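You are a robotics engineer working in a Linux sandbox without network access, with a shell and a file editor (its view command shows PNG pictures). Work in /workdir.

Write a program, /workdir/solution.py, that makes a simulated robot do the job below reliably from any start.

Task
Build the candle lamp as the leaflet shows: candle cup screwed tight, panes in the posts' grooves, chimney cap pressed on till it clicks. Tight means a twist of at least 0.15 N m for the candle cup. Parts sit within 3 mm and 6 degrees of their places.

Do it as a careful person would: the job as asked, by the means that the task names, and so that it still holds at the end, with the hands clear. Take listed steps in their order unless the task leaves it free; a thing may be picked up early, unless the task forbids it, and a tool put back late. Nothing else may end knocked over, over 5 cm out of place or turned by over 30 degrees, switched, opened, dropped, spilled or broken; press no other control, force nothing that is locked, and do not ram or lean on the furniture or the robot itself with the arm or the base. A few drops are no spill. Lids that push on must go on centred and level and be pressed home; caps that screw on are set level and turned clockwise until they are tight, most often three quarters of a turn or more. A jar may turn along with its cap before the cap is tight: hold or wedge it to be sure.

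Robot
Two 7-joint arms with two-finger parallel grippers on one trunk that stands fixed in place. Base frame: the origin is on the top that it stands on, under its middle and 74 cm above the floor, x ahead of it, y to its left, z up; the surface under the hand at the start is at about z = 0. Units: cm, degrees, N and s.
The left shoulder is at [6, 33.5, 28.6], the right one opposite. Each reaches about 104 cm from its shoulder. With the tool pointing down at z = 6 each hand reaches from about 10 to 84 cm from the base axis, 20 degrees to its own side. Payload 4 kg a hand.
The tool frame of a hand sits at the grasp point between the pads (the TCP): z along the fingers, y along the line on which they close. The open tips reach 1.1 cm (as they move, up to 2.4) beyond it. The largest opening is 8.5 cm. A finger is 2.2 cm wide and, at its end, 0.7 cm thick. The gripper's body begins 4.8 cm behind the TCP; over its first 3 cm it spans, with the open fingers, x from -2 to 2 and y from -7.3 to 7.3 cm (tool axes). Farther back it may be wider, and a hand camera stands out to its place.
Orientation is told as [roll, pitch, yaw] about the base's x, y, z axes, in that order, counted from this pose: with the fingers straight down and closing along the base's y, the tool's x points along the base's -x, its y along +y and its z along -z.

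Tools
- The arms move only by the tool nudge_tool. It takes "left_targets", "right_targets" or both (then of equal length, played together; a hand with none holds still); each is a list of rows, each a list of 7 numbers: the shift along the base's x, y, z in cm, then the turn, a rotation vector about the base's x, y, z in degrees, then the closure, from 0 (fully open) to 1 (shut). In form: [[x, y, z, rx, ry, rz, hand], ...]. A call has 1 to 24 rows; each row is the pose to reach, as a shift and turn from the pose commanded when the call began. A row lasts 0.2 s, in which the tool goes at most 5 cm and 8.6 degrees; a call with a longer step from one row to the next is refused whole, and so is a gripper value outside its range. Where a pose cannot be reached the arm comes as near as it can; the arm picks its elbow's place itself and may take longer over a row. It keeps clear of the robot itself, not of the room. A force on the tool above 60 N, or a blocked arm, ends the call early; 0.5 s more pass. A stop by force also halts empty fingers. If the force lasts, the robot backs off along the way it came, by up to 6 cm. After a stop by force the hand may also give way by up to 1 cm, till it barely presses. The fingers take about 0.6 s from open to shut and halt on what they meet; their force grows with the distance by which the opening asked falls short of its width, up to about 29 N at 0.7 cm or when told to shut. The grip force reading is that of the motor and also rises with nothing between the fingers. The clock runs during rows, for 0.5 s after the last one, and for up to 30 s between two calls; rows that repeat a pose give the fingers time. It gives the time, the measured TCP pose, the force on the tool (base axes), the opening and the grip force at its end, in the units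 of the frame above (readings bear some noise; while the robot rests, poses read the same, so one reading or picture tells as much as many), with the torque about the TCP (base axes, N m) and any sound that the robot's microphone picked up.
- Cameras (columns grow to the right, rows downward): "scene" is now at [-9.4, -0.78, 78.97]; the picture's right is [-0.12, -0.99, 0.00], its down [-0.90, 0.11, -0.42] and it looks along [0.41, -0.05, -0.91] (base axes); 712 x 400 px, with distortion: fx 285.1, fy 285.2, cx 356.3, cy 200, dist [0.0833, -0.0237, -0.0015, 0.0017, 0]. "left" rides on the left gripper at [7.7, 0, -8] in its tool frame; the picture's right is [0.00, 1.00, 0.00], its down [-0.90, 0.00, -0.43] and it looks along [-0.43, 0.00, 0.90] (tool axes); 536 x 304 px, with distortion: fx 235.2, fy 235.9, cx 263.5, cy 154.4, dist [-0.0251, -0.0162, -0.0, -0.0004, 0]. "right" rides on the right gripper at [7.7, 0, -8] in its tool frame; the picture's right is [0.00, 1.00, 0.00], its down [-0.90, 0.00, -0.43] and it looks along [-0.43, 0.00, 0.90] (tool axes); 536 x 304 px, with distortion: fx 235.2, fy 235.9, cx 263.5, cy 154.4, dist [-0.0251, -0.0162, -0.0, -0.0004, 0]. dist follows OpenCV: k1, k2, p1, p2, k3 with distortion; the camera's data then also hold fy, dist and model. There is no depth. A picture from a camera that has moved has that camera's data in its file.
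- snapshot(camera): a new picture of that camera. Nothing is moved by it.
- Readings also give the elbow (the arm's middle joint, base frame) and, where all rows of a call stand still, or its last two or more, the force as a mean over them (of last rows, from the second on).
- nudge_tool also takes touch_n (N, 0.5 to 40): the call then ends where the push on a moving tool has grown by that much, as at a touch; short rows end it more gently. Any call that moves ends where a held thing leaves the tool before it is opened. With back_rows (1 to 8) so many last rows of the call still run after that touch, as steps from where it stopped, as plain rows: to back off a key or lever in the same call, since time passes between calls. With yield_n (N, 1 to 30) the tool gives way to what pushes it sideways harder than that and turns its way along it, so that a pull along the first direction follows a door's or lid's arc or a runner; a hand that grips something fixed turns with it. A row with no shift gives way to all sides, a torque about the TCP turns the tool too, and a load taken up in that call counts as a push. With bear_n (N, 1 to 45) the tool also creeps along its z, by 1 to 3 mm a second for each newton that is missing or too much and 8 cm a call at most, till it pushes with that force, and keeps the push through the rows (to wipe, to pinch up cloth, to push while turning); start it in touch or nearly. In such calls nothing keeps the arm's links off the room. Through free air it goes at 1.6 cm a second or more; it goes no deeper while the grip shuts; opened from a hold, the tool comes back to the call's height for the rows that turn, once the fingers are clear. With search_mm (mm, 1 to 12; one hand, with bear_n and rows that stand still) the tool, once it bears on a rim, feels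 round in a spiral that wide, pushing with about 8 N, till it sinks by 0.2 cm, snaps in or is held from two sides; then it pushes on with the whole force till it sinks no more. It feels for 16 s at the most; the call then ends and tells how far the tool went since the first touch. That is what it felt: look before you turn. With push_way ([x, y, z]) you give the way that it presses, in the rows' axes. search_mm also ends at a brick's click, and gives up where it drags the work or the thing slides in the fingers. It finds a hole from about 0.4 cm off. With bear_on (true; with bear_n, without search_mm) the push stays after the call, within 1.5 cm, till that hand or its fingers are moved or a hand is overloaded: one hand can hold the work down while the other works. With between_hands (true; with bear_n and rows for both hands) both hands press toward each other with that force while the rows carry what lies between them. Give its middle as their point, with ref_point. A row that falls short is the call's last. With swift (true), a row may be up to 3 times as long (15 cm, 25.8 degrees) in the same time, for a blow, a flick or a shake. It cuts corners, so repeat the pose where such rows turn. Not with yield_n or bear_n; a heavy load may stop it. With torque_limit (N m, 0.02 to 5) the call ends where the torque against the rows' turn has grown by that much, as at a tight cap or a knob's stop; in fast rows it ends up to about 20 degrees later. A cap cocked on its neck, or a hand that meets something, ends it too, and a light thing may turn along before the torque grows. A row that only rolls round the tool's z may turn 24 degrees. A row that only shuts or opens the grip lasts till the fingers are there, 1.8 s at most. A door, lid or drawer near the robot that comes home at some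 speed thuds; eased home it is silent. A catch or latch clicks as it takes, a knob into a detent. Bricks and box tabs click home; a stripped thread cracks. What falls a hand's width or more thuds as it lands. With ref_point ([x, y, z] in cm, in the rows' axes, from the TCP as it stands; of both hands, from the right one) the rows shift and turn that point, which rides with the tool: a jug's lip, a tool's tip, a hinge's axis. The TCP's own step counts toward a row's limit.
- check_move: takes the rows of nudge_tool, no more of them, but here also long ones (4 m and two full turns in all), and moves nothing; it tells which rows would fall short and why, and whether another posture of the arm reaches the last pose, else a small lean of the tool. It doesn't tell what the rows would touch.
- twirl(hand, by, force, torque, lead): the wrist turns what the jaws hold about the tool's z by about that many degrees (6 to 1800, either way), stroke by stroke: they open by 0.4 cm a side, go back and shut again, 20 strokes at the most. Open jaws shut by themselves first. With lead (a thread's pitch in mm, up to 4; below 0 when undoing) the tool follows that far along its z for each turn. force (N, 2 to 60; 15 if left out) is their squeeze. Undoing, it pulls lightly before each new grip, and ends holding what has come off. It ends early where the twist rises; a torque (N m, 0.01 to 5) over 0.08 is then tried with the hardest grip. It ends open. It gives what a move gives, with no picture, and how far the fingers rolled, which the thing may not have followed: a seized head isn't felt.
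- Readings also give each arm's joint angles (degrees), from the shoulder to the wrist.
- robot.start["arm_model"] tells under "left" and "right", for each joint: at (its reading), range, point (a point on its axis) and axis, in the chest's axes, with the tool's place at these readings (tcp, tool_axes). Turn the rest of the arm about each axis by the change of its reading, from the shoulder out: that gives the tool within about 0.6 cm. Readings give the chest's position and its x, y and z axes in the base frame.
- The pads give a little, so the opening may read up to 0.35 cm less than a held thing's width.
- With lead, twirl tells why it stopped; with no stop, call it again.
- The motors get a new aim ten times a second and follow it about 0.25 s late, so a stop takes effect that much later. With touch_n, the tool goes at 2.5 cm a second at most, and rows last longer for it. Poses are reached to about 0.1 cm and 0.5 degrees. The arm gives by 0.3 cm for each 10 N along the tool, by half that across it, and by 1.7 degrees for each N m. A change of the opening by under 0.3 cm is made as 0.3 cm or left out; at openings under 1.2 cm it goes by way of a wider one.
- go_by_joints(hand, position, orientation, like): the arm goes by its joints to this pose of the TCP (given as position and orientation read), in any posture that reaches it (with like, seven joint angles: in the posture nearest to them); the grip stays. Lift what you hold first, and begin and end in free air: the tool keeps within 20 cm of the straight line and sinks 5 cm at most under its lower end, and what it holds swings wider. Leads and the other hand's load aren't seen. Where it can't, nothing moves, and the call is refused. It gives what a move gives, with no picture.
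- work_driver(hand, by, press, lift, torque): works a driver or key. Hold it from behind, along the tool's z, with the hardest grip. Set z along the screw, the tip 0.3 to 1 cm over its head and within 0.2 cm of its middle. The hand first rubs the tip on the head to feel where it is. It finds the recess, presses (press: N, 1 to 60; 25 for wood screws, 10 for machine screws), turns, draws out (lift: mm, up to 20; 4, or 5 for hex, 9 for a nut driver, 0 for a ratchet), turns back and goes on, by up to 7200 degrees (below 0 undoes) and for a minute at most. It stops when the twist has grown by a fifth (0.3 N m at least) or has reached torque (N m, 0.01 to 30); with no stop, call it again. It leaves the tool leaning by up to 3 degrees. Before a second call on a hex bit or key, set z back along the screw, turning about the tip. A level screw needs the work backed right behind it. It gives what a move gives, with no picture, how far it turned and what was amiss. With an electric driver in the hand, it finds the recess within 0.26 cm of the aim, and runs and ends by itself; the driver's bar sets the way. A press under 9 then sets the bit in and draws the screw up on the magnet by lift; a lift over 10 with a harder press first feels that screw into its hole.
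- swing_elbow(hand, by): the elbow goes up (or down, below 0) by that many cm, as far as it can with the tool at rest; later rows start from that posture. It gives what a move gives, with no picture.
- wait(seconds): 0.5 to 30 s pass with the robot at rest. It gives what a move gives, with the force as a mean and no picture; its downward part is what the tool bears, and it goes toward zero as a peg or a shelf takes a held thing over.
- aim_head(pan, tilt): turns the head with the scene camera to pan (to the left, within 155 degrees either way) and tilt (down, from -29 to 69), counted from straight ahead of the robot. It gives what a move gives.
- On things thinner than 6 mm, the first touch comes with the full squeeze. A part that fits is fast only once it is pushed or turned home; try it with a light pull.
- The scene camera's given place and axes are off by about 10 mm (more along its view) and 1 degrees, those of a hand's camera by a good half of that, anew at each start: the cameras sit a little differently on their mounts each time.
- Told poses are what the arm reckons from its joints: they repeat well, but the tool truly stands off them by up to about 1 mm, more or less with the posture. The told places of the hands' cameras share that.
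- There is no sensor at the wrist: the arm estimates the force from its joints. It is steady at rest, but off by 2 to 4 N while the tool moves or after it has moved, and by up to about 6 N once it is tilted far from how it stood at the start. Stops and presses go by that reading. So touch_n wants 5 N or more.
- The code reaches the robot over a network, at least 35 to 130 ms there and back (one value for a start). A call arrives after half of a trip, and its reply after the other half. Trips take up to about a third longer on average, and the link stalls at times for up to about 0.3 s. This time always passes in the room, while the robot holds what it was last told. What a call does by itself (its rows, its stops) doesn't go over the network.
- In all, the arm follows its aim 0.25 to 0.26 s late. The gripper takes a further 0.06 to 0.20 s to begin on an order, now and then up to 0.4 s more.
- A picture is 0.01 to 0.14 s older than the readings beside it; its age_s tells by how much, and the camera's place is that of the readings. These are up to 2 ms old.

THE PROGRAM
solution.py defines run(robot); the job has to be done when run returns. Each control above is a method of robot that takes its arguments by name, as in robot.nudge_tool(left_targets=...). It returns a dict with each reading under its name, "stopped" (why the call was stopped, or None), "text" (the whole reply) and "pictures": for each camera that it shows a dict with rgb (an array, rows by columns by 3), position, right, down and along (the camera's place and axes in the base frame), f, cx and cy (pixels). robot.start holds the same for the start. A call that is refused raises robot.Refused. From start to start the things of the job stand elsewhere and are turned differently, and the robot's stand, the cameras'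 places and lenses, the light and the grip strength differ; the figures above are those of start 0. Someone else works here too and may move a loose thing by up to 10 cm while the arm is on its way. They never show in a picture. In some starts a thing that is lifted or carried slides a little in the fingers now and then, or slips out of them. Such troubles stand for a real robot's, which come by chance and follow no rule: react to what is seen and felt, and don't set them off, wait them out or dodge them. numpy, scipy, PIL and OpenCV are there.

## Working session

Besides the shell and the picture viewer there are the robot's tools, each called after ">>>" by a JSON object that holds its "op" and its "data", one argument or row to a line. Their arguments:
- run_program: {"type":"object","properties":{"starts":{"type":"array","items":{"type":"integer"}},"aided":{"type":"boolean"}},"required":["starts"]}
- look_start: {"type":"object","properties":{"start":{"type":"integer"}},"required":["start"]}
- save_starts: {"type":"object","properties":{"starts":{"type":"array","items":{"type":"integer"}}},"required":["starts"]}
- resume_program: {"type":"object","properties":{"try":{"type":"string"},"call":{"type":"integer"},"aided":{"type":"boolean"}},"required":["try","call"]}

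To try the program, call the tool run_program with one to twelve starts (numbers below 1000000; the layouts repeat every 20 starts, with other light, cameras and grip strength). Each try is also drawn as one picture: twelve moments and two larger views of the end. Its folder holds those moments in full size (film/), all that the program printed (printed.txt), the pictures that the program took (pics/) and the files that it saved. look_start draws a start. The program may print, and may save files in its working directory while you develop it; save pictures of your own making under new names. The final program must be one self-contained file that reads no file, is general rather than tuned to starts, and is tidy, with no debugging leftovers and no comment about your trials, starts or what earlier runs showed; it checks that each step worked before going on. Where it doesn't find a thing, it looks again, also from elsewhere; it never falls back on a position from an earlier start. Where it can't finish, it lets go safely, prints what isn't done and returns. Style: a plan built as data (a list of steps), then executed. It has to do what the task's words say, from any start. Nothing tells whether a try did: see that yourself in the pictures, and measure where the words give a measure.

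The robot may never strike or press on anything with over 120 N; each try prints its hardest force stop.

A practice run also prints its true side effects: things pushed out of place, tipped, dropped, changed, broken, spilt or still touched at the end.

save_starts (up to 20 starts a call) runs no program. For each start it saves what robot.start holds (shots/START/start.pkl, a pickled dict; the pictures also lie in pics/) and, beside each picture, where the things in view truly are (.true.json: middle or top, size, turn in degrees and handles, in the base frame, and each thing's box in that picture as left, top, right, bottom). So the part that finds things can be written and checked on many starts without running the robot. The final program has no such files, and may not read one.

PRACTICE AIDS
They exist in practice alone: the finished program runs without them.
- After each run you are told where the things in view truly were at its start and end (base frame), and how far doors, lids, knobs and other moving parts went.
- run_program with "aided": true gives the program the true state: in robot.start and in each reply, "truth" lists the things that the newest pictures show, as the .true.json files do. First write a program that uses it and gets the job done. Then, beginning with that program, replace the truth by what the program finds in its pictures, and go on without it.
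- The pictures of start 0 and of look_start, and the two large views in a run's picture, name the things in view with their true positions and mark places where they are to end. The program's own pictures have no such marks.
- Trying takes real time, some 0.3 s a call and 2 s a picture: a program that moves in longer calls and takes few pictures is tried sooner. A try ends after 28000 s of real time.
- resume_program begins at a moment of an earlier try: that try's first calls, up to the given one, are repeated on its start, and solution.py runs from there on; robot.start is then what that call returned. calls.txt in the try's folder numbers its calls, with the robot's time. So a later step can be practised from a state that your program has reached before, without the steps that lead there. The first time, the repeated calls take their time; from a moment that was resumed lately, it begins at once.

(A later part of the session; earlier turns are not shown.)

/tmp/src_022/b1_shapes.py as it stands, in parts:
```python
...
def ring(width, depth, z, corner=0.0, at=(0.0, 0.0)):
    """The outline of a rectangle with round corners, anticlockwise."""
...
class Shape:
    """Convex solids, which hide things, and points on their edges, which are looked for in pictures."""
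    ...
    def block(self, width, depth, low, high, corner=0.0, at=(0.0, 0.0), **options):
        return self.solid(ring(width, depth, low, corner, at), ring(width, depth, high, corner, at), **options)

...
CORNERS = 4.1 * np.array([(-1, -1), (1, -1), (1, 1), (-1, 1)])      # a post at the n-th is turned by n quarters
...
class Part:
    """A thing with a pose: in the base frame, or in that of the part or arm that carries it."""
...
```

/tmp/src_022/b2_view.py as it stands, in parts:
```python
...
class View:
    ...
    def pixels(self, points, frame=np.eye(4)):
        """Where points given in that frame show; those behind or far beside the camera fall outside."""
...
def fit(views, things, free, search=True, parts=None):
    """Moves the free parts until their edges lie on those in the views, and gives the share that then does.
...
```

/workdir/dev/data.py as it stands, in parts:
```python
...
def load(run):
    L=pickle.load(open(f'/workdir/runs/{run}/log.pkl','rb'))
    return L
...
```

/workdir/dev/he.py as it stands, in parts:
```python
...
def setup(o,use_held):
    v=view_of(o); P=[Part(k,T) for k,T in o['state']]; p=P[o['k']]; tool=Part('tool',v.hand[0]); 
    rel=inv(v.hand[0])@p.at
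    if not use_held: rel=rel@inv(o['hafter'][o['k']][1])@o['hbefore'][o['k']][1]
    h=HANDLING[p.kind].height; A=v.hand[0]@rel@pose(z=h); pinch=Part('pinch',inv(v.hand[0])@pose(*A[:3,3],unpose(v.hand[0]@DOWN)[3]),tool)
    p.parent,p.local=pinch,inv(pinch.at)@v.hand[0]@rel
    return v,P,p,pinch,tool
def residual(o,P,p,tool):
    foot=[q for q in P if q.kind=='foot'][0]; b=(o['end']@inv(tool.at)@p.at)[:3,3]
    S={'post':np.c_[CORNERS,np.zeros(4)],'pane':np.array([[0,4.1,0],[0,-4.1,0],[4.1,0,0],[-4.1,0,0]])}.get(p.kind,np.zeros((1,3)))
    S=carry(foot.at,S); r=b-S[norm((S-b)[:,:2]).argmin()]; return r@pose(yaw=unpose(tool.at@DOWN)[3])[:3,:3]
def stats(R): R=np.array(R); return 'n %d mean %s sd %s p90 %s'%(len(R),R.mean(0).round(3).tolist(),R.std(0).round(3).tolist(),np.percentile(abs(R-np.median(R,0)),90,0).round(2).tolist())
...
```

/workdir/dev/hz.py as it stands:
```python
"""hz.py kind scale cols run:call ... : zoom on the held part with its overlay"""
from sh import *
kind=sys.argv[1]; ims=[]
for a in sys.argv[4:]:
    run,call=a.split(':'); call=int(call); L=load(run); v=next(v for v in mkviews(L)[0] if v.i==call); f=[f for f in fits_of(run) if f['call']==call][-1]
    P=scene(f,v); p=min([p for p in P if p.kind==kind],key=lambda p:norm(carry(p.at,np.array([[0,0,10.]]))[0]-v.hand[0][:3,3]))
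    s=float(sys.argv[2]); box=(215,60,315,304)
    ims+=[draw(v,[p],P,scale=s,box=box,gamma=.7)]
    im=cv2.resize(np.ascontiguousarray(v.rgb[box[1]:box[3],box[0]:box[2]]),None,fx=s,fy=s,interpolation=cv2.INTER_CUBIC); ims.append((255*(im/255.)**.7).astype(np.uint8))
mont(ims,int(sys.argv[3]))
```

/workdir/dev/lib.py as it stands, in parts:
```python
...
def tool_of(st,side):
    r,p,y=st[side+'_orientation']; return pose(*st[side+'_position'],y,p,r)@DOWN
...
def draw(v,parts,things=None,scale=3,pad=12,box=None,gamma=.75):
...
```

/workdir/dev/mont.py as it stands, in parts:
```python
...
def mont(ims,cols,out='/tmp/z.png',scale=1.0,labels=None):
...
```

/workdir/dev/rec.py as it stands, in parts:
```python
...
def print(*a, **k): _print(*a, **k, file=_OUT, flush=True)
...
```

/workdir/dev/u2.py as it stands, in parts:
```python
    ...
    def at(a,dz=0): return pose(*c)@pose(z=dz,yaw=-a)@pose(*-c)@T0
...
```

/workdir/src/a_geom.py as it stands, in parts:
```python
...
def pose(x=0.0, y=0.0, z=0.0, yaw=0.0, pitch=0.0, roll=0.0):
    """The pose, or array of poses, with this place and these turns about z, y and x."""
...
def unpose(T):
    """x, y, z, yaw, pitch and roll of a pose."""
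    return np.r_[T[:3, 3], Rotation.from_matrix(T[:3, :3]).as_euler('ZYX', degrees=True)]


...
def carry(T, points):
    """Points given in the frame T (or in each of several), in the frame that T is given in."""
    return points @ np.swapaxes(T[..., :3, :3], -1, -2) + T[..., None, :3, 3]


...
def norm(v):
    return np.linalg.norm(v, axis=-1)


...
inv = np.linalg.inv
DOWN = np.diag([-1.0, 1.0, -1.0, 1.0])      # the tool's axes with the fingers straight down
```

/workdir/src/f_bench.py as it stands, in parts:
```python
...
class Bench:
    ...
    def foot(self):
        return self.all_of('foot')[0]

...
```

```bash
cd /workdir/dev && cat > he2.py <<'E'
from he import *
def ends_shape(sp=0.15,side=0.8):
    s=Shape(side).block(1.8,1.8,1.1,12.6,edges='side'); s.spacing=sp
    s.block(1.8,1.8,1.1,12.6,edges='low high').block(0.9,0.9,12.6,13.7,edges='high side'); return s
def est(v,P,p,pinch,shape,doubt):
    marks=Part('marks',np.eye(4),p,shape=shape); firm=pinch.local; best=(-1,)
    for dz in (0,-.7,-1.4,-2.1,-2.8,.7):
        pinch.local=firm@pose(z=dz); s=fit([v],P,{pinch:doubt},parts=[marks])
        if s-(0.03 if dz else 0)>best[0]: best=(s-(0.03 if dz else 0),pinch.local)
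    pinch.local=best[1]; return best[0],unpose(inv(firm)@best[1])
def err(o,P,p,tool):
    Y=pose(yaw=unpose(tool.at@DOWN)[3])[:3,:3]; foot=[q for q in P if q.kind=='foot'][0]
    tf=[t for t in o['truth_all'] if t['name']=='lamp foot'][0]
    e=(o['truth']['centre']-carry(p.at,np.array([[0,0,6.85 if p.kind=='post' else 5.65]]))[0])@Y; f=(tf['centre']-foot.at[:3,3])@Y; f[2]=0
    return e,e-f
TR={}
for o in O:
    if o['run'] not in TR: TR[o['run']]={i:e['reply'].get('truth') for i,e in enumerate(load(o['run'])) if e['kind']=='snapshot'}
    o['truth_all']=TR[o['run']][o['call']]
if __name__=='__main__':
  Q=[o for o in O if o['kind']=='post' and o['truth'] and not o['run'].endswith(('35','31')) or o['call']==303 and o['run'].endswith('31')]
  for use in (1,0):
    E=np.array([np.r_[err(o,*[setup(o,use)[i] for i in (1,2,4)])] for o in Q]); print(use,stats(E))
  for doubt in ([.06,.03,.25,0,1,.3],):
    E=[];R=[];t=time.time()
    for o in Q:
        v,P,p,pinch,tool=setup(o,0); s,d=est(v,P,p,pinch,ends_shape(),doubt); e=np.r_[err(o,P,p,tool)]; E.append(e)
        r=residual(o,P,p,tool) if o['end'] is not None else None
        if r is not None: R.append(r)
        if len(sys.argv)>1: print(o['run'],o['call'],round(s,2),d,e,o['truth']['tilt'],r)
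    print(doubt,stats(E),stats(R),(time.time()-t)/len(Q))
E
python3 he2.py v | cut -c1-170 | tail -125
```

```text
1 n 114 mean [-0.034, 0.019, -0.023, -0.009, 0.011, -0.023] sd [0.104, 0.054, 0.309, 0.125, 0.062, 0.309] p90 [0.15, 0.08, 0.25, 0.21, 0.1, 0.25]
0 n 114 mean [-0.002, 0.007, -0.023, 0.024, -0.001, -0.023] sd [0.093, 0.049, 0.309, 0.117, 0.053, 0.309] p90 [0.13, 0.08, 0.25, 0.17, 0.09, 0.25]
021_start1 158 0.67 [ 0.   -0.03 -0.01  0.   -0.24 -0.36] [ 0.02  0.03 -0.03  0.05 -0.01 -0.03] 0 [ 0.07 -0.04  0.88]
021_start1 176 0.77 [ 0.1  -0.   -0.25  0.    0.48 -0.23] [-0.11 -0.    0.14 -0.12 -0.04  0.14] 0 [ 0.03 -0.08  0.78]
021_start1 197 0.78 [ 0.17  0.04 -0.09  0.    0.34 -0.18] [-0.11  0.07  0.07 -0.02  0.07  0.07] 0 [ 0.04 -0.02  0.78]
021_start1 219 0.63 [ 0.05 -0.02 -0.02 -0.    0.2  -0.15] [-0.06  0.05  0.01 -0.09 -0.    0.01] 0 [0.06 0.03 0.85]
021_start3 151 0.63 [ 0.07  0.01 -0.06  0.    0.42 -0.15] [ 0.    0.04  0.02 -0.01 -0.01  0.02] 1 [ 0.02 -0.02  0.84]
021_start3 172 0.74 [ 0.07 -0.04 -0.1   0.    0.26 -0.05] [-0.03  0.05  0.1  -0.09  0.05  0.1 ] 0 [ 0.12 -0.08  0.77]
021_start3 214 0.65 [ 0.08  0.04 -0.01  0.    0.01  0.33] [-0.04 -0.06  0.04 -0.02  0.01  0.04] 0 [0.03 0.01 0.87]
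021_start3 235 0.62 [ 0.1  -0.01 -0.35  0.    0.14 -0.39] [-0.06  0.11  0.14 -0.06  0.02  0.14] 0 [ 0.12 -0.04  0.75]
021_start5 158 0.66 [ 0.08 -0.01 -0.04  0.    0.31  0.41] [-0.09  0.03  0.03 -0.06 -0.04  0.03] 0 [0.01 0.07 0.85]
021_start5 176 0.68 [ 0.09  0.03 -0.06 -0.    0.33 -0.17] [-0.13  0.03  0.1  -0.12 -0.03  0.1 ] 0 [ 0.01 -0.02  0.83]
021_start5 193 0.64 [-0.03 -0.01  0.17  0.   -0.33 -0.24] [ 0.01  0.01 -0.19  0.12  0.06 -0.19] 0 [-0.05 -0.05  1.04]
021_start5 212 0.5 [-0.14  0.04 -0.05  0.    2.27 -0.08] [ 0.19 -0.05  0.06  0.13 -0.07  0.06] 0 [-0.49  0.02  0.88]
021_start7 144 0.6 [ 0.18 -0.03 -0.17  0.    0.79  0.08] [-0.14 -0.02  0.17 -0.19 -0.03  0.17] 0 [ 0.09 -0.01  0.73]
021_start7 166 0.7 [ 0.02 -0.02 -0.27  0.    0.13  0.24] [-0.06  0.01  0.07 -0.1   0.04  0.07] 0 [ 0.01 -0.    0.8 ]
021_start7 201 0.61 [-0.15  0.02  0.38  0.   -0.81 -0.29] [ 0.21 -0.03 -0.4   0.22 -0.04 -0.4 ] 0 [-0.05 -0.05  1.28]
021_start7 235 0.66 [ 0.17 -0.02 -0.19  0.    0.42  0.15] [-0.11  0.07  0.23 -0.04  0.05  0.23] 0 [0.05 0.05 0.71]
022_start0 154 0.6 [ 0.07 -0.05  0.05  0.    0.1  -0.18] [-0.08  0.04 -0.07  0.05  0.03 -0.07] 0 [-0.01 -0.05  0.94]
022_start0 172 0.59 [-0.12 -0.    0.14  0.   -0.51 -0.05] [-0.02  0.09 -0.1   0.01  0.02 -0.1 ] 0 [-0.14  0.04  1.04]
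022_start0 197 0.67 [ 0.05 -0.    0.17  0.   -0.2   0.13] [ 0.02  0.03 -0.13  0.03  0.08 -0.13] 0 [0.   0.05 1.07]
022_start0 215 0.7 [ 0.07 -0.02 -0.08  0.    0.12  0.16] [-0.19 -0.02  0.09 -0.1   0.01  0.09] 0 [ 0.01 -0.01  0.82]
022_start10 144 0.75 [ 0.11 -0.05 -0.01 -0.    0.34  0.18] [-0.14  0.09  0.02 -0.06 -0.02  0.02] 0 [0.05 0.01 0.89]
022_start10 165 0.67 [ 0.02  0.02 -0.53  0.    0.21 -0.33] [-0.17  0.05  0.08 -0.09  0.07  0.08] 0 [ 0.02 -0.02  0.82]
022_start10 182 0.59 [ 0.09 -0.03 -0.17  0.    0.3   0.25] [-0.01  0.    0.2  -0.04  0.02  0.2 ] 0 [0.   0.04 0.74]
022_start13 153 0.75 [ 0.2  -0.04 -0.08  0.    0.61  0.19] [-0.14  0.06  0.11 -0.04  0.06  0.11] 0 None
022_start13 168 0.75 [ 0.2  -0.05 -0.09 -0.    0.43  0.33] [-0.18  0.    0.12 -0.13 -0.05  0.12] 0 [0.   0.03 0.81]
022_start13 184 0.67 [ 0.11  0.03  0.01 -0.    0.34 -0.36] [-0.12 -0.    0.09 -0.1  -0.04  0.09] 0 [-0.03 -0.04  0.87]
022_start13 202 0.62 [ 0.05 -0.02 -0.09  0.    0.1   0.05] [-0.09  0.05  0.14 -0.04  0.08  0.14] 0 [0.09 0.01 0.8 ]
022_start13 218 0.71 [ 0.01 -0.03 -0.02  0.    0.68  0.45] [-0.02  0.02  0.02 -0.07 -0.02  0.02] 0 [-0.14 -0.01  0.88]
022_start19 134 0.57 [-0.05 -0.    0.04  0.    0.09 -0.02] [ 0.01  0.01 -0.05 -0.02  0.05 -0.05] 0 None
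022_start19 149 0.55 [-0.05  0.02  0.06 -0.    0.11  0.03] [ 0.01 -0.03 -0.   -0.02  0.02 -0.  ] 0 [-0.05 -0.03  0.93]
022_start19 182 0.62 [ 0.24 -0.05 -0.08 -0.    0.5   0.06] [-0.13  0.08  0.07 -0.05  0.06  0.07] 0 [ 0.02 -0.02  0.82]
022_start19 198 0.7 [ 0.1   0.06 -0.23 -0.    0.44 -0.15] [-0.02 -0.07 -0.01 -0.04 -0.01 -0.01] 0 [-0.02 -0.02  0.89]
022_start19 217 0.58 [ 0.1   0.05 -0.16  0.    0.37 -0.31] [-0.14 -0.1   0.09 -0.11 -0.03  0.09] 0 None
022_start19 232 0.59 [ 0.14  0.07 -0.18  0.    0.43 -0.34] [-0.14 -0.1   0.1  -0.11  0.02  0.1 ] 0 [-0.01 -0.05  0.83]
022_start2 138 0.58 [ 0.05 -0.01  0.32  0.    0.78 -0.34] [-0.07  0.08 -0.24 -0.06  0.02 -0.24] 0 None
022_start2 153 0.54 [-0.03 -0.1   0.07  0.   -0.46  0.14] [-0.01  0.03 -0.09 -0.01 -0.05 -0.09] 0 None
022_start2 177 0.59 [ 0.05  0.    0.35  0.    0.64 -0.52] [ 0.02  0.06 -0.34  0.   -0.05 -0.34] 0 [-0.14 -0.03  1.24]
022_start2 214 0.7 [-0.13 -0.08 -0.03 -0.   -0.1   0.27] [ 0.1   0.02 -0.14  0.01 -0.04 -0.14] 0 None
022_start2 229 0.7 [-0.08 -0.07 -0.1   0.    0.06  0.33] [ 0.03  0.01 -0.06 -0.08 -0.06 -0.06] 0 None
022_start2 253 0.74 [-0.11 -0.05 -0.06  0.    0.    0.22] [ 0.07  0.02 -0.11  0.05 -0.03 -0.11] 0 None
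022_start2 310 0.62 [ 0.02  0.11 -0.01 -0.   -0.4  -0.17] [-0.07 -0.   -0.14  0.04  0.05 -0.14] 0 None
022_start2 325 0.65 [ 0.02 -0.06 -0.04 -0.   -0.35  0.23] [-0.03  0.03 -0.16  0.06  0.04 -0.16] 0 [-0.    0.03  1.02]
022_start2 346 0.76 [ 0.09  0.05  0.04  0.    0.07 -0.07] [-0.09 -0.08  0.03 -0.07 -0.01  0.03] 0 [ 0.02 -0.01  0.94]
022_start2 365 0.6 [ 0.07 -0.08 -0.02  0.    0.41 -0.03] [-0.07  0.09  0.08  0.01 -0.01  0.08] 0 [-0.02 -0.07  0.87]
022_start4 129 0.56 [-0.01 -0.01 -0.01 -0.    0.15  0.11] [-0.05 -0.03  0.03 -0.1  -0.01  0.03] 0 [ 0.01 -0.03  0.89]
022_start4 145 0.68 [ 0.04 -0.04 -0.27  0.   -0.32  0.21] [-0.11 -0.01  0.03 -0.08  0.04  0.03] 0 [ 0.04 -0.03  0.9 ]
022_start4 161 0.71 [ 0.09 -0.03 -0.06  0.    0.43  0.32] [-0.1  -0.    0.03 -0.05 -0.03  0.03] 0 [ 0.01 -0.01  0.86]
022_start4 183 0.58 [ 0.07  0.   -0.08 -0.    0.54 -0.35] [-0.1  -0.06  0.05 -0.13 -0.05  0.05] 0 [ 0.03 -0.07  0.79]
022_start6 176 0.74 [-0.05  0.01  0.07 -0.    0.05 -0.5 ] [ 0.01 -0.   -0.01 -0.05  0.05 -0.01] 0 [-0.09 -0.08  0.94]
022_start6 193 0.78 [-0.04  0.07  0.03 -0.    0.13 -0.03] [-0.06  0.02 -0.02  0.04 -0.01 -0.02] 0 [-0.04  0.06  0.9 ]
022_start6 209 0.69 [-0.04 -0.01  0.17  0.   -0.62  0.05] [ 0.07  0.01 -0.13  0.17  0.02 -0.13] 0 [-0.02 -0.01  1.08]
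022_start6 230 0.69 [-0.01  0.    0.02  0.   -0.3   0.2 ] [ 0.1  -0.04 -0.1   0.17  0.01 -0.1 ] 0 [-0.05  0.02  1.04]
022_start8 130 0.59 [ 0.08  0.06 -0.11  0.    0.37 -0.47] [-0.14 -0.06  0.17 -0.07  0.06  0.17] 0 [-0.07  0.01  0.79]
022_start8 155 0.59 [ 0.11  0.04 -0.13  0.    0.39 -0.32] [-0.22  0.01  0.16 -0.16  0.03  0.16] 0 [ 0.04 -0.03  0.76]
022_start8 173 0.66 [ 0.08 -0.06 -0.13  0.    0.14  0.35] [-0.16  0.13  0.16 -0.1   0.09  0.16] 0 [0.03 0.02 0.79]
022_start8 192 0.5 [-0.05 -0.02  0.04  0.    0.12  0.1 ] [-0.02 -0.01  0.02 -0.02  0.01  0.02] 0 [-0.05 -0.03  0.95]
024_start23 147 0.52 [ 0.22 -0.01 -0.22 -0.    0.67  0.21] [-0.25 -0.03  0.21 -0.22  0.01  0.21] 0 [0.09 0.02 0.7 ]
024_start23 164 0.55 [ 0.26  0.01 -0.24  0.    1.03 -0.12] [-0.26  0.03  0.3  -0.2   0.02  0.3 ] 0 [0.1  0.03 0.65]
024_start23 180 0.54 [ 0.1   0.01 -0.11  0.    0.54 -0.24] [-0.11  0.02  0.17 -0.1   0.    0.17] 0 None
024_start23 199 0.64 [ 0.1  -0.02 -0.21  0.   -3.22 -0.01] [-0.19 -0.    0.24 -0.18  0.01  0.24] 4 None
024_start23 218 0.52 [-0.2  -0.05 -0.16 -0.   -1.96 -0.66] [ 0.32  0.07  0.3   0.32 -0.01  0.3 ] 7 None
024_start23 237 0.48 [-0.26 -0.07 -0.27  0.   -2.91 -0.73] [0.45 0.15 0.52 0.46 0.14 0.52] 11 None
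024_start27 156 0.71 [ 0.01  0.   -0.03  0.    0.09 -0.52] [-0.07  0.02  0.05  0.03  0.08  0.05] 0 [-0.08 -0.13  0.88]
024_start27 172 0.81 [ 0.02 -0.01 -0.06  0.    0.29  0.07] [-0.07  0.03  0.08 -0.05 -0.02  0.08] 0 None
024_start27 206 0.62 [-0.02  0.01  0.15  0.   -0.7  -0.42] [-0.02  0.02 -0.11  0.07 -0.   -0.11] 0 [-0.06 -0.03  1.05]
024_start27 236 0.6 [ 0.12 -0.05 -0.33  0.    0.24 -0.4 ] [-0.12  0.08  0.11 -0.12 -0.04  0.11] 0 [ 0.04 -0.02  0.8 ]
024_start29 163 0.65 [-0.18 -0.    0.39 -0.   -0.85  0.34] [ 0.08  0.09 -0.3   0.12  0.01 -0.3 ] 0 [-0.09 -0.04  1.21]
024_start29 179 0.71 [-0.19  0.01  0.14 -0.   -0.68 -0.29] [ 0.14  0.09 -0.23  0.21  0.03 -0.23] 0 [-0.17 -0.11  1.14]
024_start29 195 0.69 [-0.12 -0.04  0.11  0.   -0.23  0.17] [ 0.13  0.08 -0.06  0.09  0.04 -0.06] 0 [ 0.01 -0.04  1.02]
024_start29 211 0.7 [-0.07 -0.03 -0.15  0.   -0.33  0.16] [-0.04 -0.05 -0.    0.05 -0.06 -0.  ] 0 [-0.04 -0.08  0.9 ]
024_start30 144 0.77 [-0.07  0.01  0.09 -0.   -0.83 -0.32] [-0.05  0.02 -0.12  0.13 -0.02 -0.12] 0 [ 0.04 -0.06  1.  ]
024_start30 160 0.72 [ 0.13 -0.01 -0.33 -0.    0.13  0.21] [-0.13  0.06  0.08  0.01  0.02  0.08] 0 [ 0.08 -0.03  0.85]
024_start30 178 0.61 [ 0.11  0.04  0.06  0.    0.29 -0.64] [-0.06 -0.03 -0.05 -0.04 -0.09 -0.05] 1 [-0.01 -0.11  0.93]
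024_start30 194 0.6 [ 0.02 -0.02 -0.06 -0.   -0.22  0.05] [-0.15  0.08  0.09 -0.12 -0.01  0.09] 0 [ 0.04 -0.04  0.85]
024_start31 303 0.55 [ 0.03 -0.02 -2.18  0.   -0.11  0.43] [ 0.   -0.04 -0.18  0.12 -0.04 -0.18] 0 None
024_start32 176 0.63 [ 0.12  0.08 -0.85  0.    1.07  0.02] [-0.04 -0.03  0.   -0.15  0.04  0.  ] 0 None
024_start32 195 0.68 [ 0.17  0.01 -0.94  0.    1.   -0.02] [-0.07 -0.    0.15 -0.12  0.01  0.15] 0 [ 0.04 -0.06  0.8 ]
024_start32 223 0.69 [ 0.03  0.03 -0.2   0.    0.42 -0.2 ] [-0.03  0.02  0.1  -0.05  0.02  0.1 ] 0 None
024_start32 242 0.7 [ 0.09  0.03 -0.22  0.   -0.01 -0.17] [-0.12 -0.02  0.1  -0.15 -0.05  0.1 ] 1 [0.08 0.04 0.79]
024_start32 257 0.66 [ 0.04  0.    0.25  0.   -0.46 -0.35] [ 0.06 -0.05 -0.25  0.2  -0.01 -0.25] 1 [-0.05 -0.02  1.14]
024_start32 281 0.61 [-0.05 -0.02 -0.06  0.    0.29 -0.43] [-0.04  0.08  0.09 -0.08 -0.03  0.09] 0 None
024_start32 300 0.62 [ 0.08 -0.06 -0.16  0.    1.68 -0.04] [-0.1   0.16  0.19 -0.15  0.02  0.19] 0 None
024_start32 319 0.6 [ 0.16 -0.03 -0.16  0.    1.88  0.05] [-0.07  0.08  0.12 -0.09  0.02  0.12] 1 None
024_start32 338 0.63 [ 0.13 -0.04 -0.18  0.    1.96 -0.03] [-0.1   0.1   0.12 -0.09  0.03  0.12] 1 None
024_start32 357 0.66 [ 0.11 -0.02 -0.13  0.    1.88  0.  ] [-0.14  0.11  0.11 -0.14  0.03  0.11] 1 None
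024_start32 376 0.62 [ 0.17 -0.02 -0.17  0.    2.48 -0.13] [-0.11  0.11  0.13 -0.1   0.    0.13] 2 None
024_start32 444 0.67 [-0.07  0.03  0.27  0.   -0.84  0.05] [ 0.04 -0.09 -0.32  0.11  0.05 -0.32] 0 None
024_start32 463 0.75 [ 0.19  0.06 -0.05  0.   -0.73 -0.41] [-0.13 -0.05  0.09  0.01  0.01  0.09] 1 None
024_start32 482 0.73 [ 0.19  0.05 -0.06  0.   -0.9  -0.5 ] [-0.14 -0.09  0.1  -0.01  0.    0.1 ] 2 None
024_start32 501 0.66 [-0.04 -0.    0.28  0.   -2.38 -0.28] [ 0.06 -0.12 -0.2   0.2  -0.01 -0.2 ] 2 None
024_start32 520 0.74 [ 0.3   0.01 -0.16  0.   -1.19 -0.46] [-0.2  -0.08  0.18 -0.08  0.04  0.18] 2 None
024_start32 539 0.65 [-0.    0.01  0.22  0.   -2.23 -0.26] [-0.05 -0.07 -0.17  0.08 -0.03 -0.17] 2 None
024_start32 603 0.67 [ 0.09  0.03 -0.17  0.    0.63 -0.13] [-0.07  0.02  0.13 -0.09  0.04  0.13] 0 [-0.09 -0.01  0.76]
024_start34 133 0.69 [ 0.1  -0.05 -0.13  0.    0.39  0.43] [-0.08  0.02  0.15 -0.14  0.02  0.15] 0 [0.06 0.05 0.77]
024_start34 149 0.63 [ 0.06 -0.06 -0.25 -0.    0.26  0.34] [-0.02  0.01  0.02 -0.08  0.01  0.02] 0 None
024_start34 168 0.42 [-0.28 -0.05  1.26  0.    0.05 -0.88] [ 0.69  0.05 -1.21  0.73  0.04 -1.21] 8 None
024_start36 152 0.59 [ 0.12  0.05 -0.13  0.    0.75 -0.57] [-0.09  0.09  0.13 -0.08 -0.04  0.13] 0 [ 0.   -0.08  0.78]
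024_start36 169 0.65 [-0.    0.01  0.    0.   -0.07 -0.13] [ 0.05  0.03 -0.05 -0.04  0.02 -0.05] 0 [-0.07 -0.02  0.91]
024_start36 186 0.67 [ 0.26 -0.02 -0.2   0.    0.92  0.08] [-0.11 -0.06  0.19 -0.1   0.06  0.19] 0 [0.07 0.01 0.71]
024_start36 203 0.6 [ 0.19 -0.02 -0.21  0.    1.22  0.76] [-0.22  0.09  0.28 -0.21  0.07  0.28] 0 [-0.03  0.02  0.69]
024_start37 128 0.66 [ 0.14  0.06 -0.02  0.    0.5  -0.31] [-0.19 -0.02  0.01 -0.08 -0.01  0.01] 0 [-0.02  0.02  0.87]
024_start37 145 0.52 [ 0.22 -0.04  0.52  0.    3.16  0.31] [ 0.01  0.1  -1.04  0.06  0.01 -1.04] 1 [-0.45  0.04  1.92]
024_start37 161 0.74 [-0.18  0.01  0.27 -0.   -0.82 -0.32] [ 0.18  0.04 -0.26  0.15 -0.01 -0.26] 0 [-0.1  -0.01  1.17]
024_start37 178 0.58 [ 0.01  0.05  0.11  0.   -0.32 -0.26] [-0.07  0.   -0.07  0.04  0.01 -0.07] 0 [0.   0.03 1.  ]
024_start39 131 0.6 [ 0.06 -0.03 -0.09  0.    0.16 -0.42] [-0.19  0.07  0.15 -0.18  0.07  0.15] 0 [ 0.12 -0.15  0.82]
024_start39 147 0.68 [ 0.04 -0.06  0.03 -0.    0.17 -0.1 ] [-0.08  0.07  0.01 -0.09  0.12  0.01] 0 [-0.01 -0.09  0.94]
024_start39 162 0.74 [ 0.13  0.05 -0.04  0.    0.27 -0.79] [-0.1  -0.    0.01 -0.08  0.06  0.01] 0 None
024_start39 176 0.69 [-0.07  0.04  0.98 -0.   -0.28 -0.27] [ 0.15 -0.05 -0.23  0.15 -0.03 -0.23] 0 None
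024_start39 187 0.62 [-0.09 -0.    1.    0.    0.2  -0.32] [ 0.18 -0.03 -0.33  0.18 -0.04 -0.33] 1 None
024_start39 200 0.74 [-0.15  0.01  1.09  0.   -0.29 -0.24] [ 0.2  -0.   -0.33  0.19 -0.02 -0.33] 1 None
024_start39 213 0.67 [-0.13  0.    1.04  0.   -0.4  -0.18] [ 0.22 -0.   -0.27  0.23  0.   -0.27] 0 None
024_start39 225 0.68 [-0.17  0.    1.08  0.   -0.51 -0.28] [ 0.19  0.03 -0.32  0.2   0.07 -0.32] 0 None
024_start39 315 0.64 [ 0.15 -0.02  0.01  0.    0.64  0.1 ] [-0.08  0.03  0.05 -0.01 -0.02  0.05] 1 [0.14 0.05 0.56]
024_start39 332 0.68 [ 0.03 -0.02  0.06  0.    0.55 -0.18] [ 0.01  0.05 -0.02  0.03  0.09 -0.02] 0 [-0.2  -0.02  0.93]
[0.06, 0.03, 0.25, 0, 1, 0.3] n 114 mean [-0.034, 0.018, -0.007, -0.009, 0.01, -0.007] sd [0.135, 0.057, 0.218, 0.137, 0.042, 0.218] p90 [0.2, 0.09, 0.29, 0.22, 0.06, 0.2
```

```bash
cd /workdir/dev && cat > he3.py <<'E'
from he2 import *
from scipy.stats import norm as N
from scipy.optimize import minimize
Ls={}
def pokes_of(o):
    if o['run'] not in Ls: Ls[o['run']]=[{'kind':e['kind'],'args':e.get('args'),'reply':{k:v for k,v in e['reply'].items() if k!='pictures'}} for e in load(o['run'])]
    L=Ls[o['run']]; side=L[o['call']]['args']['camera']; j=o['call']+1; out=[]; cur=None; w=o['view']['hand'][1]
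    while L[j]['kind']!='snapshot' and abs(L[j]['reply'][side+'_grip_width']-w)<.3:
        a=L[j]['args']
        if a.get('touch_n') in (6,7,9): cur=tool_of(L[j]['reply'],side)
        elif cur is not None and a.get(side+'_targets') and a[side+'_targets'][-1][2]>.3: out.append(cur); cur=None
        j+=1
    if cur is not None: out.append(cur)
    return out
def loglik(D):
    D=np.array(D)
    def nll(q):
        w,sx,sy,bx,by=q; f=lambda d,s:N.cdf((w-d)/abs(s))-N.cdf((-w-d)/abs(s)); p=np.clip(f(D[:,0]-bx,sx)*f(D[:,1]-by,sy),.003,.997)
        return -np.where(D[:,2]>0,np.log(p),np.log(1-p)).sum()
    r=minimize(nll,[.08,.05,.05,0,0],method='Nelder-Mead',options=dict(maxiter=3000)); return 'n %d in %d nll %.1f %s'%(len(D),D[:,2].sum(),r.fun,r.x.round(3).tolist())
def evaluate(Q,f):
    D=[];Z=[]
    for o in Q:
        v,P,p,pinch,tool=f(o); K=pokes_of(o)
        for i,T in enumerate(K):
            r=residual(dict(end=T),P,p,tool); ok=o['end'] is not None and i==len(K)-1 and T[2,3]-o['end'][2,3]<.2
            D.append([r[0],r[1],ok])
        if o['truth']: Z.append(err(o,P,p,tool)[1])
    return loglik(D)+'  '+stats(Z)
if __name__=='__main__':
  Q=[o for o in O if o['kind']=='post' and not o['run'].endswith(('35','31')) and (not o['truth'] or o['truth']['tilt']<3) and not (o['run']=='024_start39' and 170<o['call']<300) and (o['run'],o['call']) not in [('024_start27',172),('024_start39',162)]]
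  for use in (1,0): print(use,evaluate(Q,lambda o:setup(o,use)))
  for doubt in ([0,.03,.25,0,1,.3],[0,0,.25,0,1,.3],[0,.03,.25,0,1,0],[0,.05,.25,0,0,0]):
    def f(o):
        v,P,p,pinch,tool=S=setup(o,0); est(v,P,p,pinch,ends_shape(),doubt); return S
    print(doubt,evaluate(Q,f))
E
python3 he3.py
```

```text
1 n 292 in 73 nll 147.4 [0.061, 0.071, 0.052, -0.009, -0.015]  n 102 mean [-0.023, 0.013, -0.043] sd [0.111, 0.063, 0.152] p90 [0.18, 0.11, 0.2]
0 n 292 in 73 nll 141.4 [0.066, 0.1, 0.03, -0.016, -0.008]  n 102 mean [0.009, 0.001, -0.043] sd [0.104, 0.053, 0.152] p90 [0.15, 0.09, 0.2]
[0, 0.03, 0.25, 0, 1, 0.3] n 292 in 73 nll 122.0 [0.071, 0.066, 0.039, -0.009, -0.022]  n 102 mean [0.01, 0.006, -0.048] sd [0.075, 0.041, 0.113] p90 [0.12, 0.07, 0.16]
[0, 0, 0.25, 0, 1, 0.3] n 292 in 73 nll 121.9 [0.079, 0.065, 0.059, -0.01, -0.015]  n 102 mean [0.011, 0.005, -0.057] sd [0.079, 0.047, 0.145] p90 [0.14, 0.07, 0.15]
[0, 0.03, 0.25, 0, 1, 0] n 292 in 73 nll 119.3 [0.082, 0.101, 0.007, -0.003, 0.003]  n 102 mean [0.008, 0.006, -0.036] sd [0.075, 0.044, 0.093] p90 [0.12, 0.07, 0.14]
[0, 0.05, 0.25, 0, 0, 0] n 292 in 73 nll 131.5 [0.085, 0.155, 0.005, -0.001, 0.003]  n 102 mean [0.009, 0.007, -0.067] sd [0.104, 0.046, 0.183] p90 [0.15, 0.07, 0.16]
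```

```bash
cd /workdir/dev && cat > he4.py <<'E'
from he3 import *
Q=[o for o in O if o['kind']=='post' and not o['run'].endswith(('35','31')) and (not o['truth'] or o['truth']['tilt']<3) and not (o['run']=='024_start39' and 170<o['call']<300) and (o['run'],o['call']) not in [('024_start27',172),('024_start39',162)]]
if __name__=='__main__':
  ims=[]
  for o in Q[::5][:20]:
    v,P,p,pinch,tool=setup(o,0); est(v,P,p,pinch,ends_shape(),[0,.03,.25,0,1,0]); foot=[q for q in P if q.kind=='foot'][0]
    c=v.pixels(np.array([[0,0,1.1]]),p.at)[0].astype(int); box=(c[0]-20,c[1]-20,c[0]+20,c[1]+16)
    im=draw(v,[Part('m',p.at,shape=ends_shape()),foot],P,scale=9,box=box,gamma=.7); ims.append(im)
  mont(ims,5)
E
python3 he4.py
```

```text
(no output)
```

View /tmp/z.png

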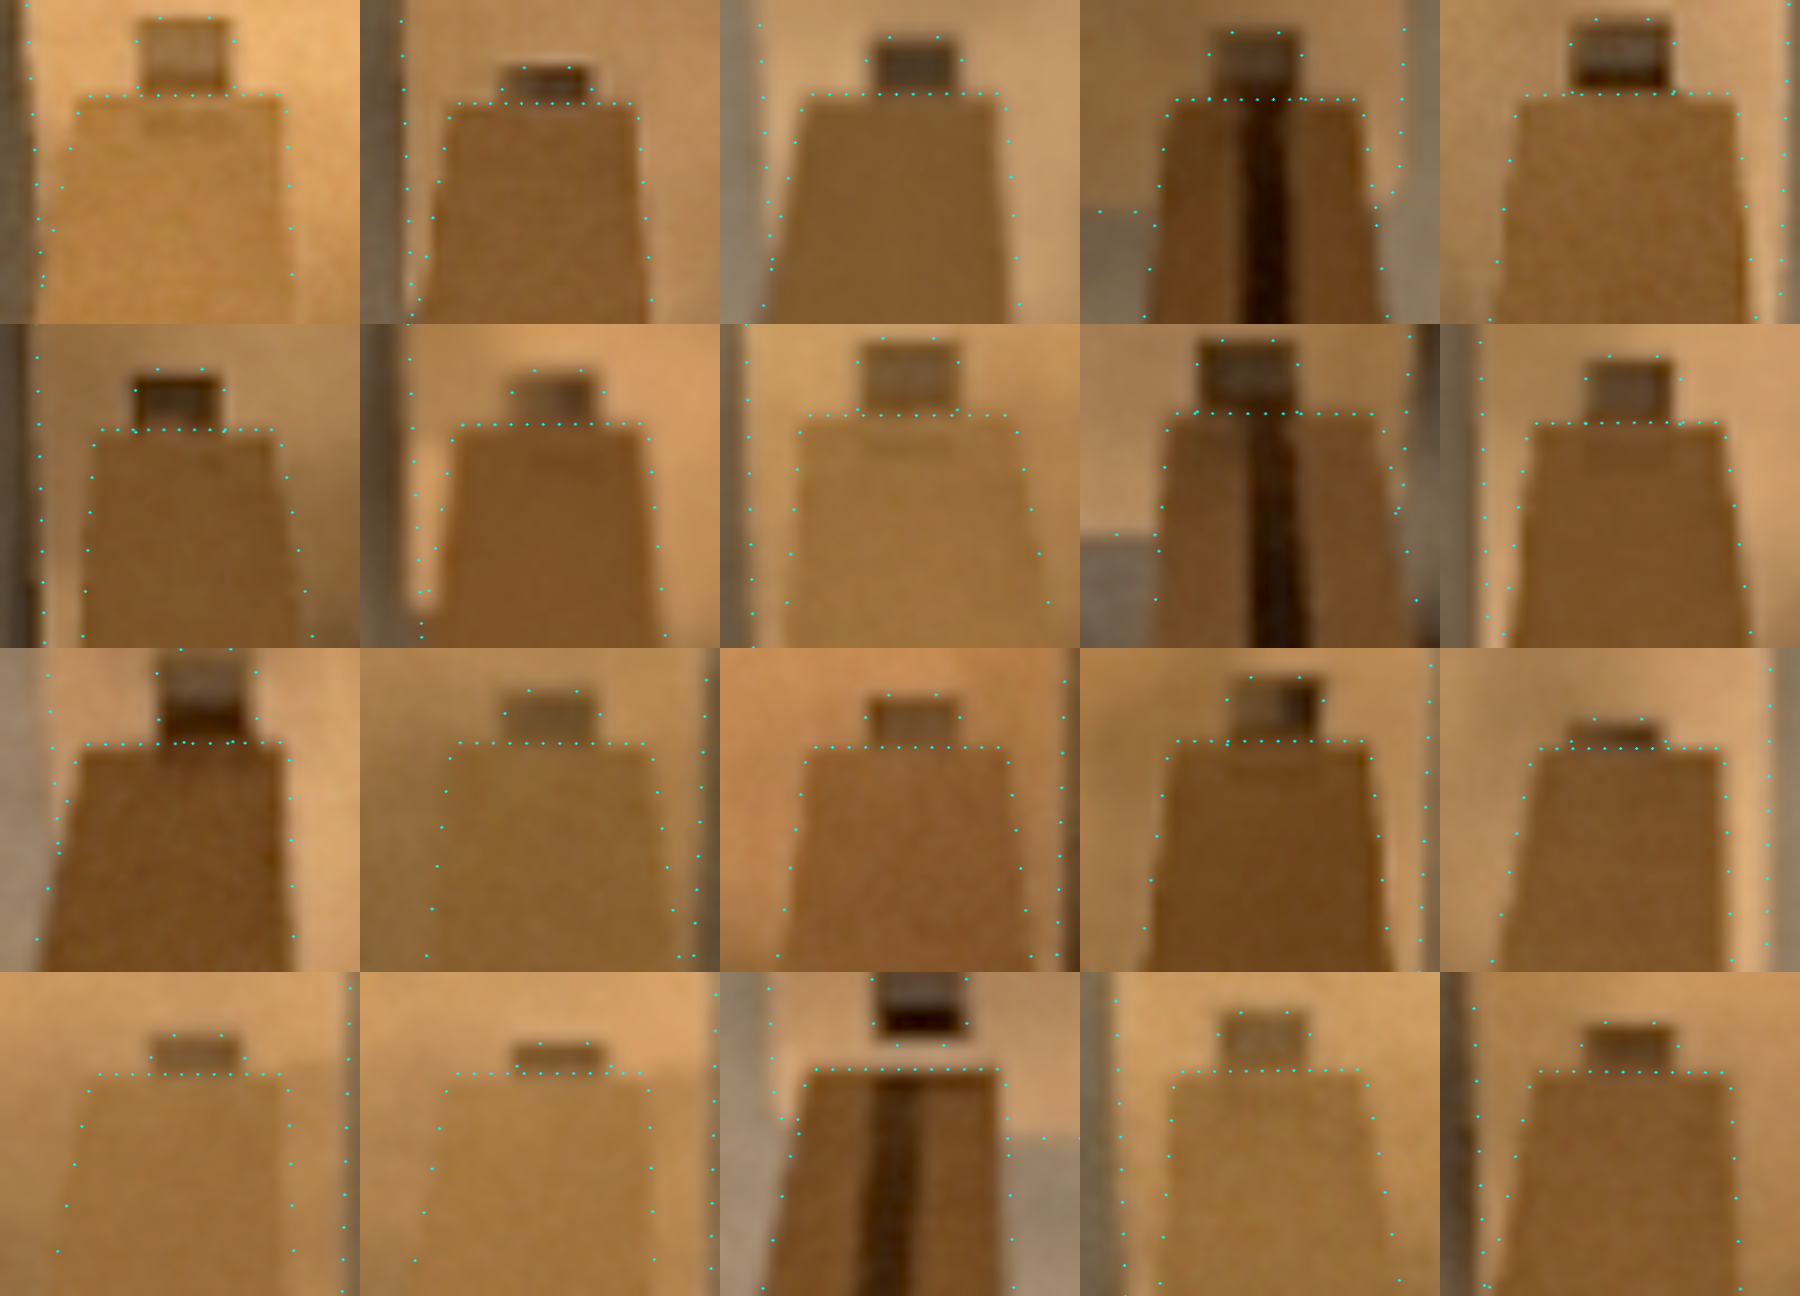

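```bash
cd /workdir/dev && cat > he5.py <<'E'
from he4 import *
def hole(v,P,p,d):
    foot=[q for q in P if q.kind=='foot'][0]; S=carry(foot.at,np.c_[CORNERS,np.zeros(4)]); c=CORNERS[norm(S[:,:2]-p.at[:2,3]).argmin()]
    m=Part('m',np.eye(4),foot,shape=Shape(.15).hole(ring(1,1,2.0,at=c))); fit([v],P,{foot:[d,d,0,0,0,0]},search=False,parts=[m])
for sp,side,doubt,d in [(.15,.8,[0,.03,.25,0,1,0],.03),(.15,.8,[0,.03,.25,0,1,0],.1),(.1,2,[0,.03,.25,0,1,0],0),(.1,2,[0,.03,.25,0,1,0],.05),(.1,2,[0,.03,.25,0,.5,0],0)]:
    def f(o):
        v,P,p,pinch,tool=S=setup(o,0); est(v,P,p,pinch,ends_shape(sp,side),doubt)
        if d: hole(v,P,p,d)
        return S
    print(sp,side,doubt,d,evaluate(Q,f),flush=True)
E
python3 he5.py; python3 hz.py pane 2.4 8 024_start30:212 024_start30:239 024_start36:219 024_start37:195 024_start29:248 024_start32:632 022_start4:200 022_start8:209
```

```text
0.15 0.8 [0, 0.03, 0.25, 0, 1, 0] 0.03 n 292 in 73 nll 120.4 [0.077, 0.084, 0.031, -0.01, 0.013]  n 102 mean [0.005, -0.007, -0.036] sd [0.075, 0.048, 0.093] p90 [0.12, 0.08, 0.14]
0.15 0.8 [0, 0.03, 0.25, 0, 1, 0] 0.1 n 292 in 73 nll 121.6 [0.079, 0.087, 0.032, -0.01, 0.015]  n 102 mean [0.005, -0.009, -0.036] sd [0.077, 0.049, 0.093] p90 [0.13, 0.08, 0.14]
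0.1 2 [0, 0.03, 0.25, 0, 1, 0] 0 n 292 in 73 nll 127.4 [0.085, 0.1, 0.016, 0.002, 0.002]  n 102 mean [0.019, -0.002, -0.088] sd [0.078, 0.052, 0.235] p90 [0.13, 0.08, 0.2]
0.1 2 [0, 0.03, 0.25, 0, 1, 0] 0.05 n 292 in 73 nll 128.6 [0.083, 0.087, 0.04, -0.01, 0.015]  n 102 mean [0.015, -0.016, -0.088] sd [0.082, 0.053, 0.235] p90 [0.14, 0.09, 0.2]
0.1 2 [0, 0.03, 0.25, 0, 0.5, 0] 0 n 292 in 73 nll 121.7 [0.079, 0.086, 0.02, -0.001, -0.001]  n 102 mean [0.013, -0.0, -0.056] sd [0.084, 0.051, 0.15] p90 [0.13, 0.08, 0.15]Traceback (most recent call last):
  File "/workdir/dev/hz.py", line 5, in <module>
    run,call=a.split(':'); call=int(call); L=load(run); v=next(v for v in mkviews(L)[0] if v.i==call); f=[f for f in fits_of(run) if f['call']==call][-1]
                                                          ~~~~^^^^^^^^^^^^^^^^^^^^^^^^^^^^^^^^^^^^^^^
StopIteration
```

View /tmp/z.png

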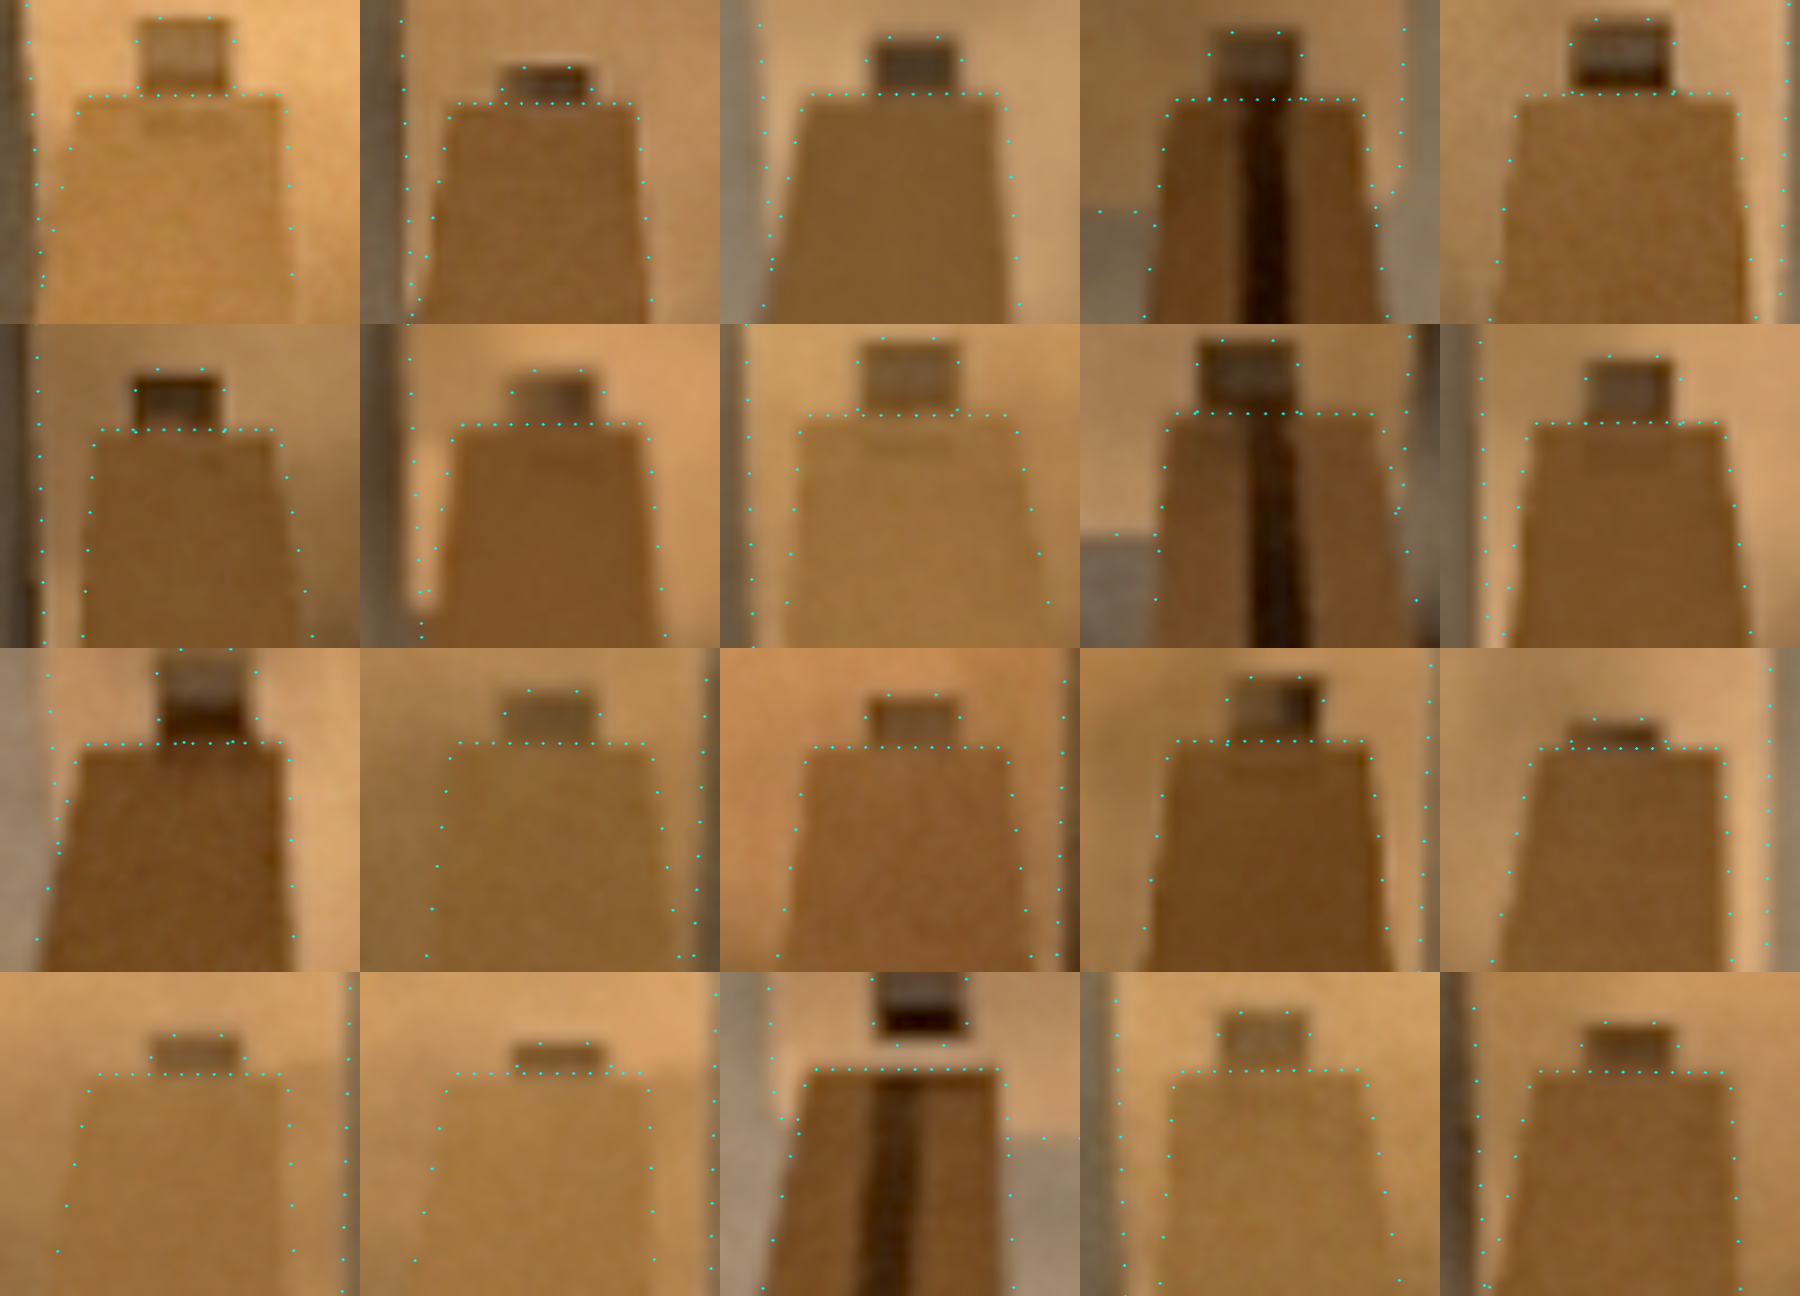

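```bash
cd /workdir/dev && A=$(python3 - <<'E'
import pickle
O=pickle.load(open('/tmp/peeks.pkl','rb'))
Q=[o for o in O if o['kind']=='pane' and o['truth'] and o['truth']['tilt']<3]
print(' '.join(f"{o['run']}:{o['call']}" for o in Q[3::11][:8]))
E
); echo $A; python3 hz.py pane 2.4 8 $A
```

```text
021_start1:315 021_start7:301 022_start19:260 022_start4:255 024_start27:298 024_start30:310 024_start30:508 024_start36:255
```

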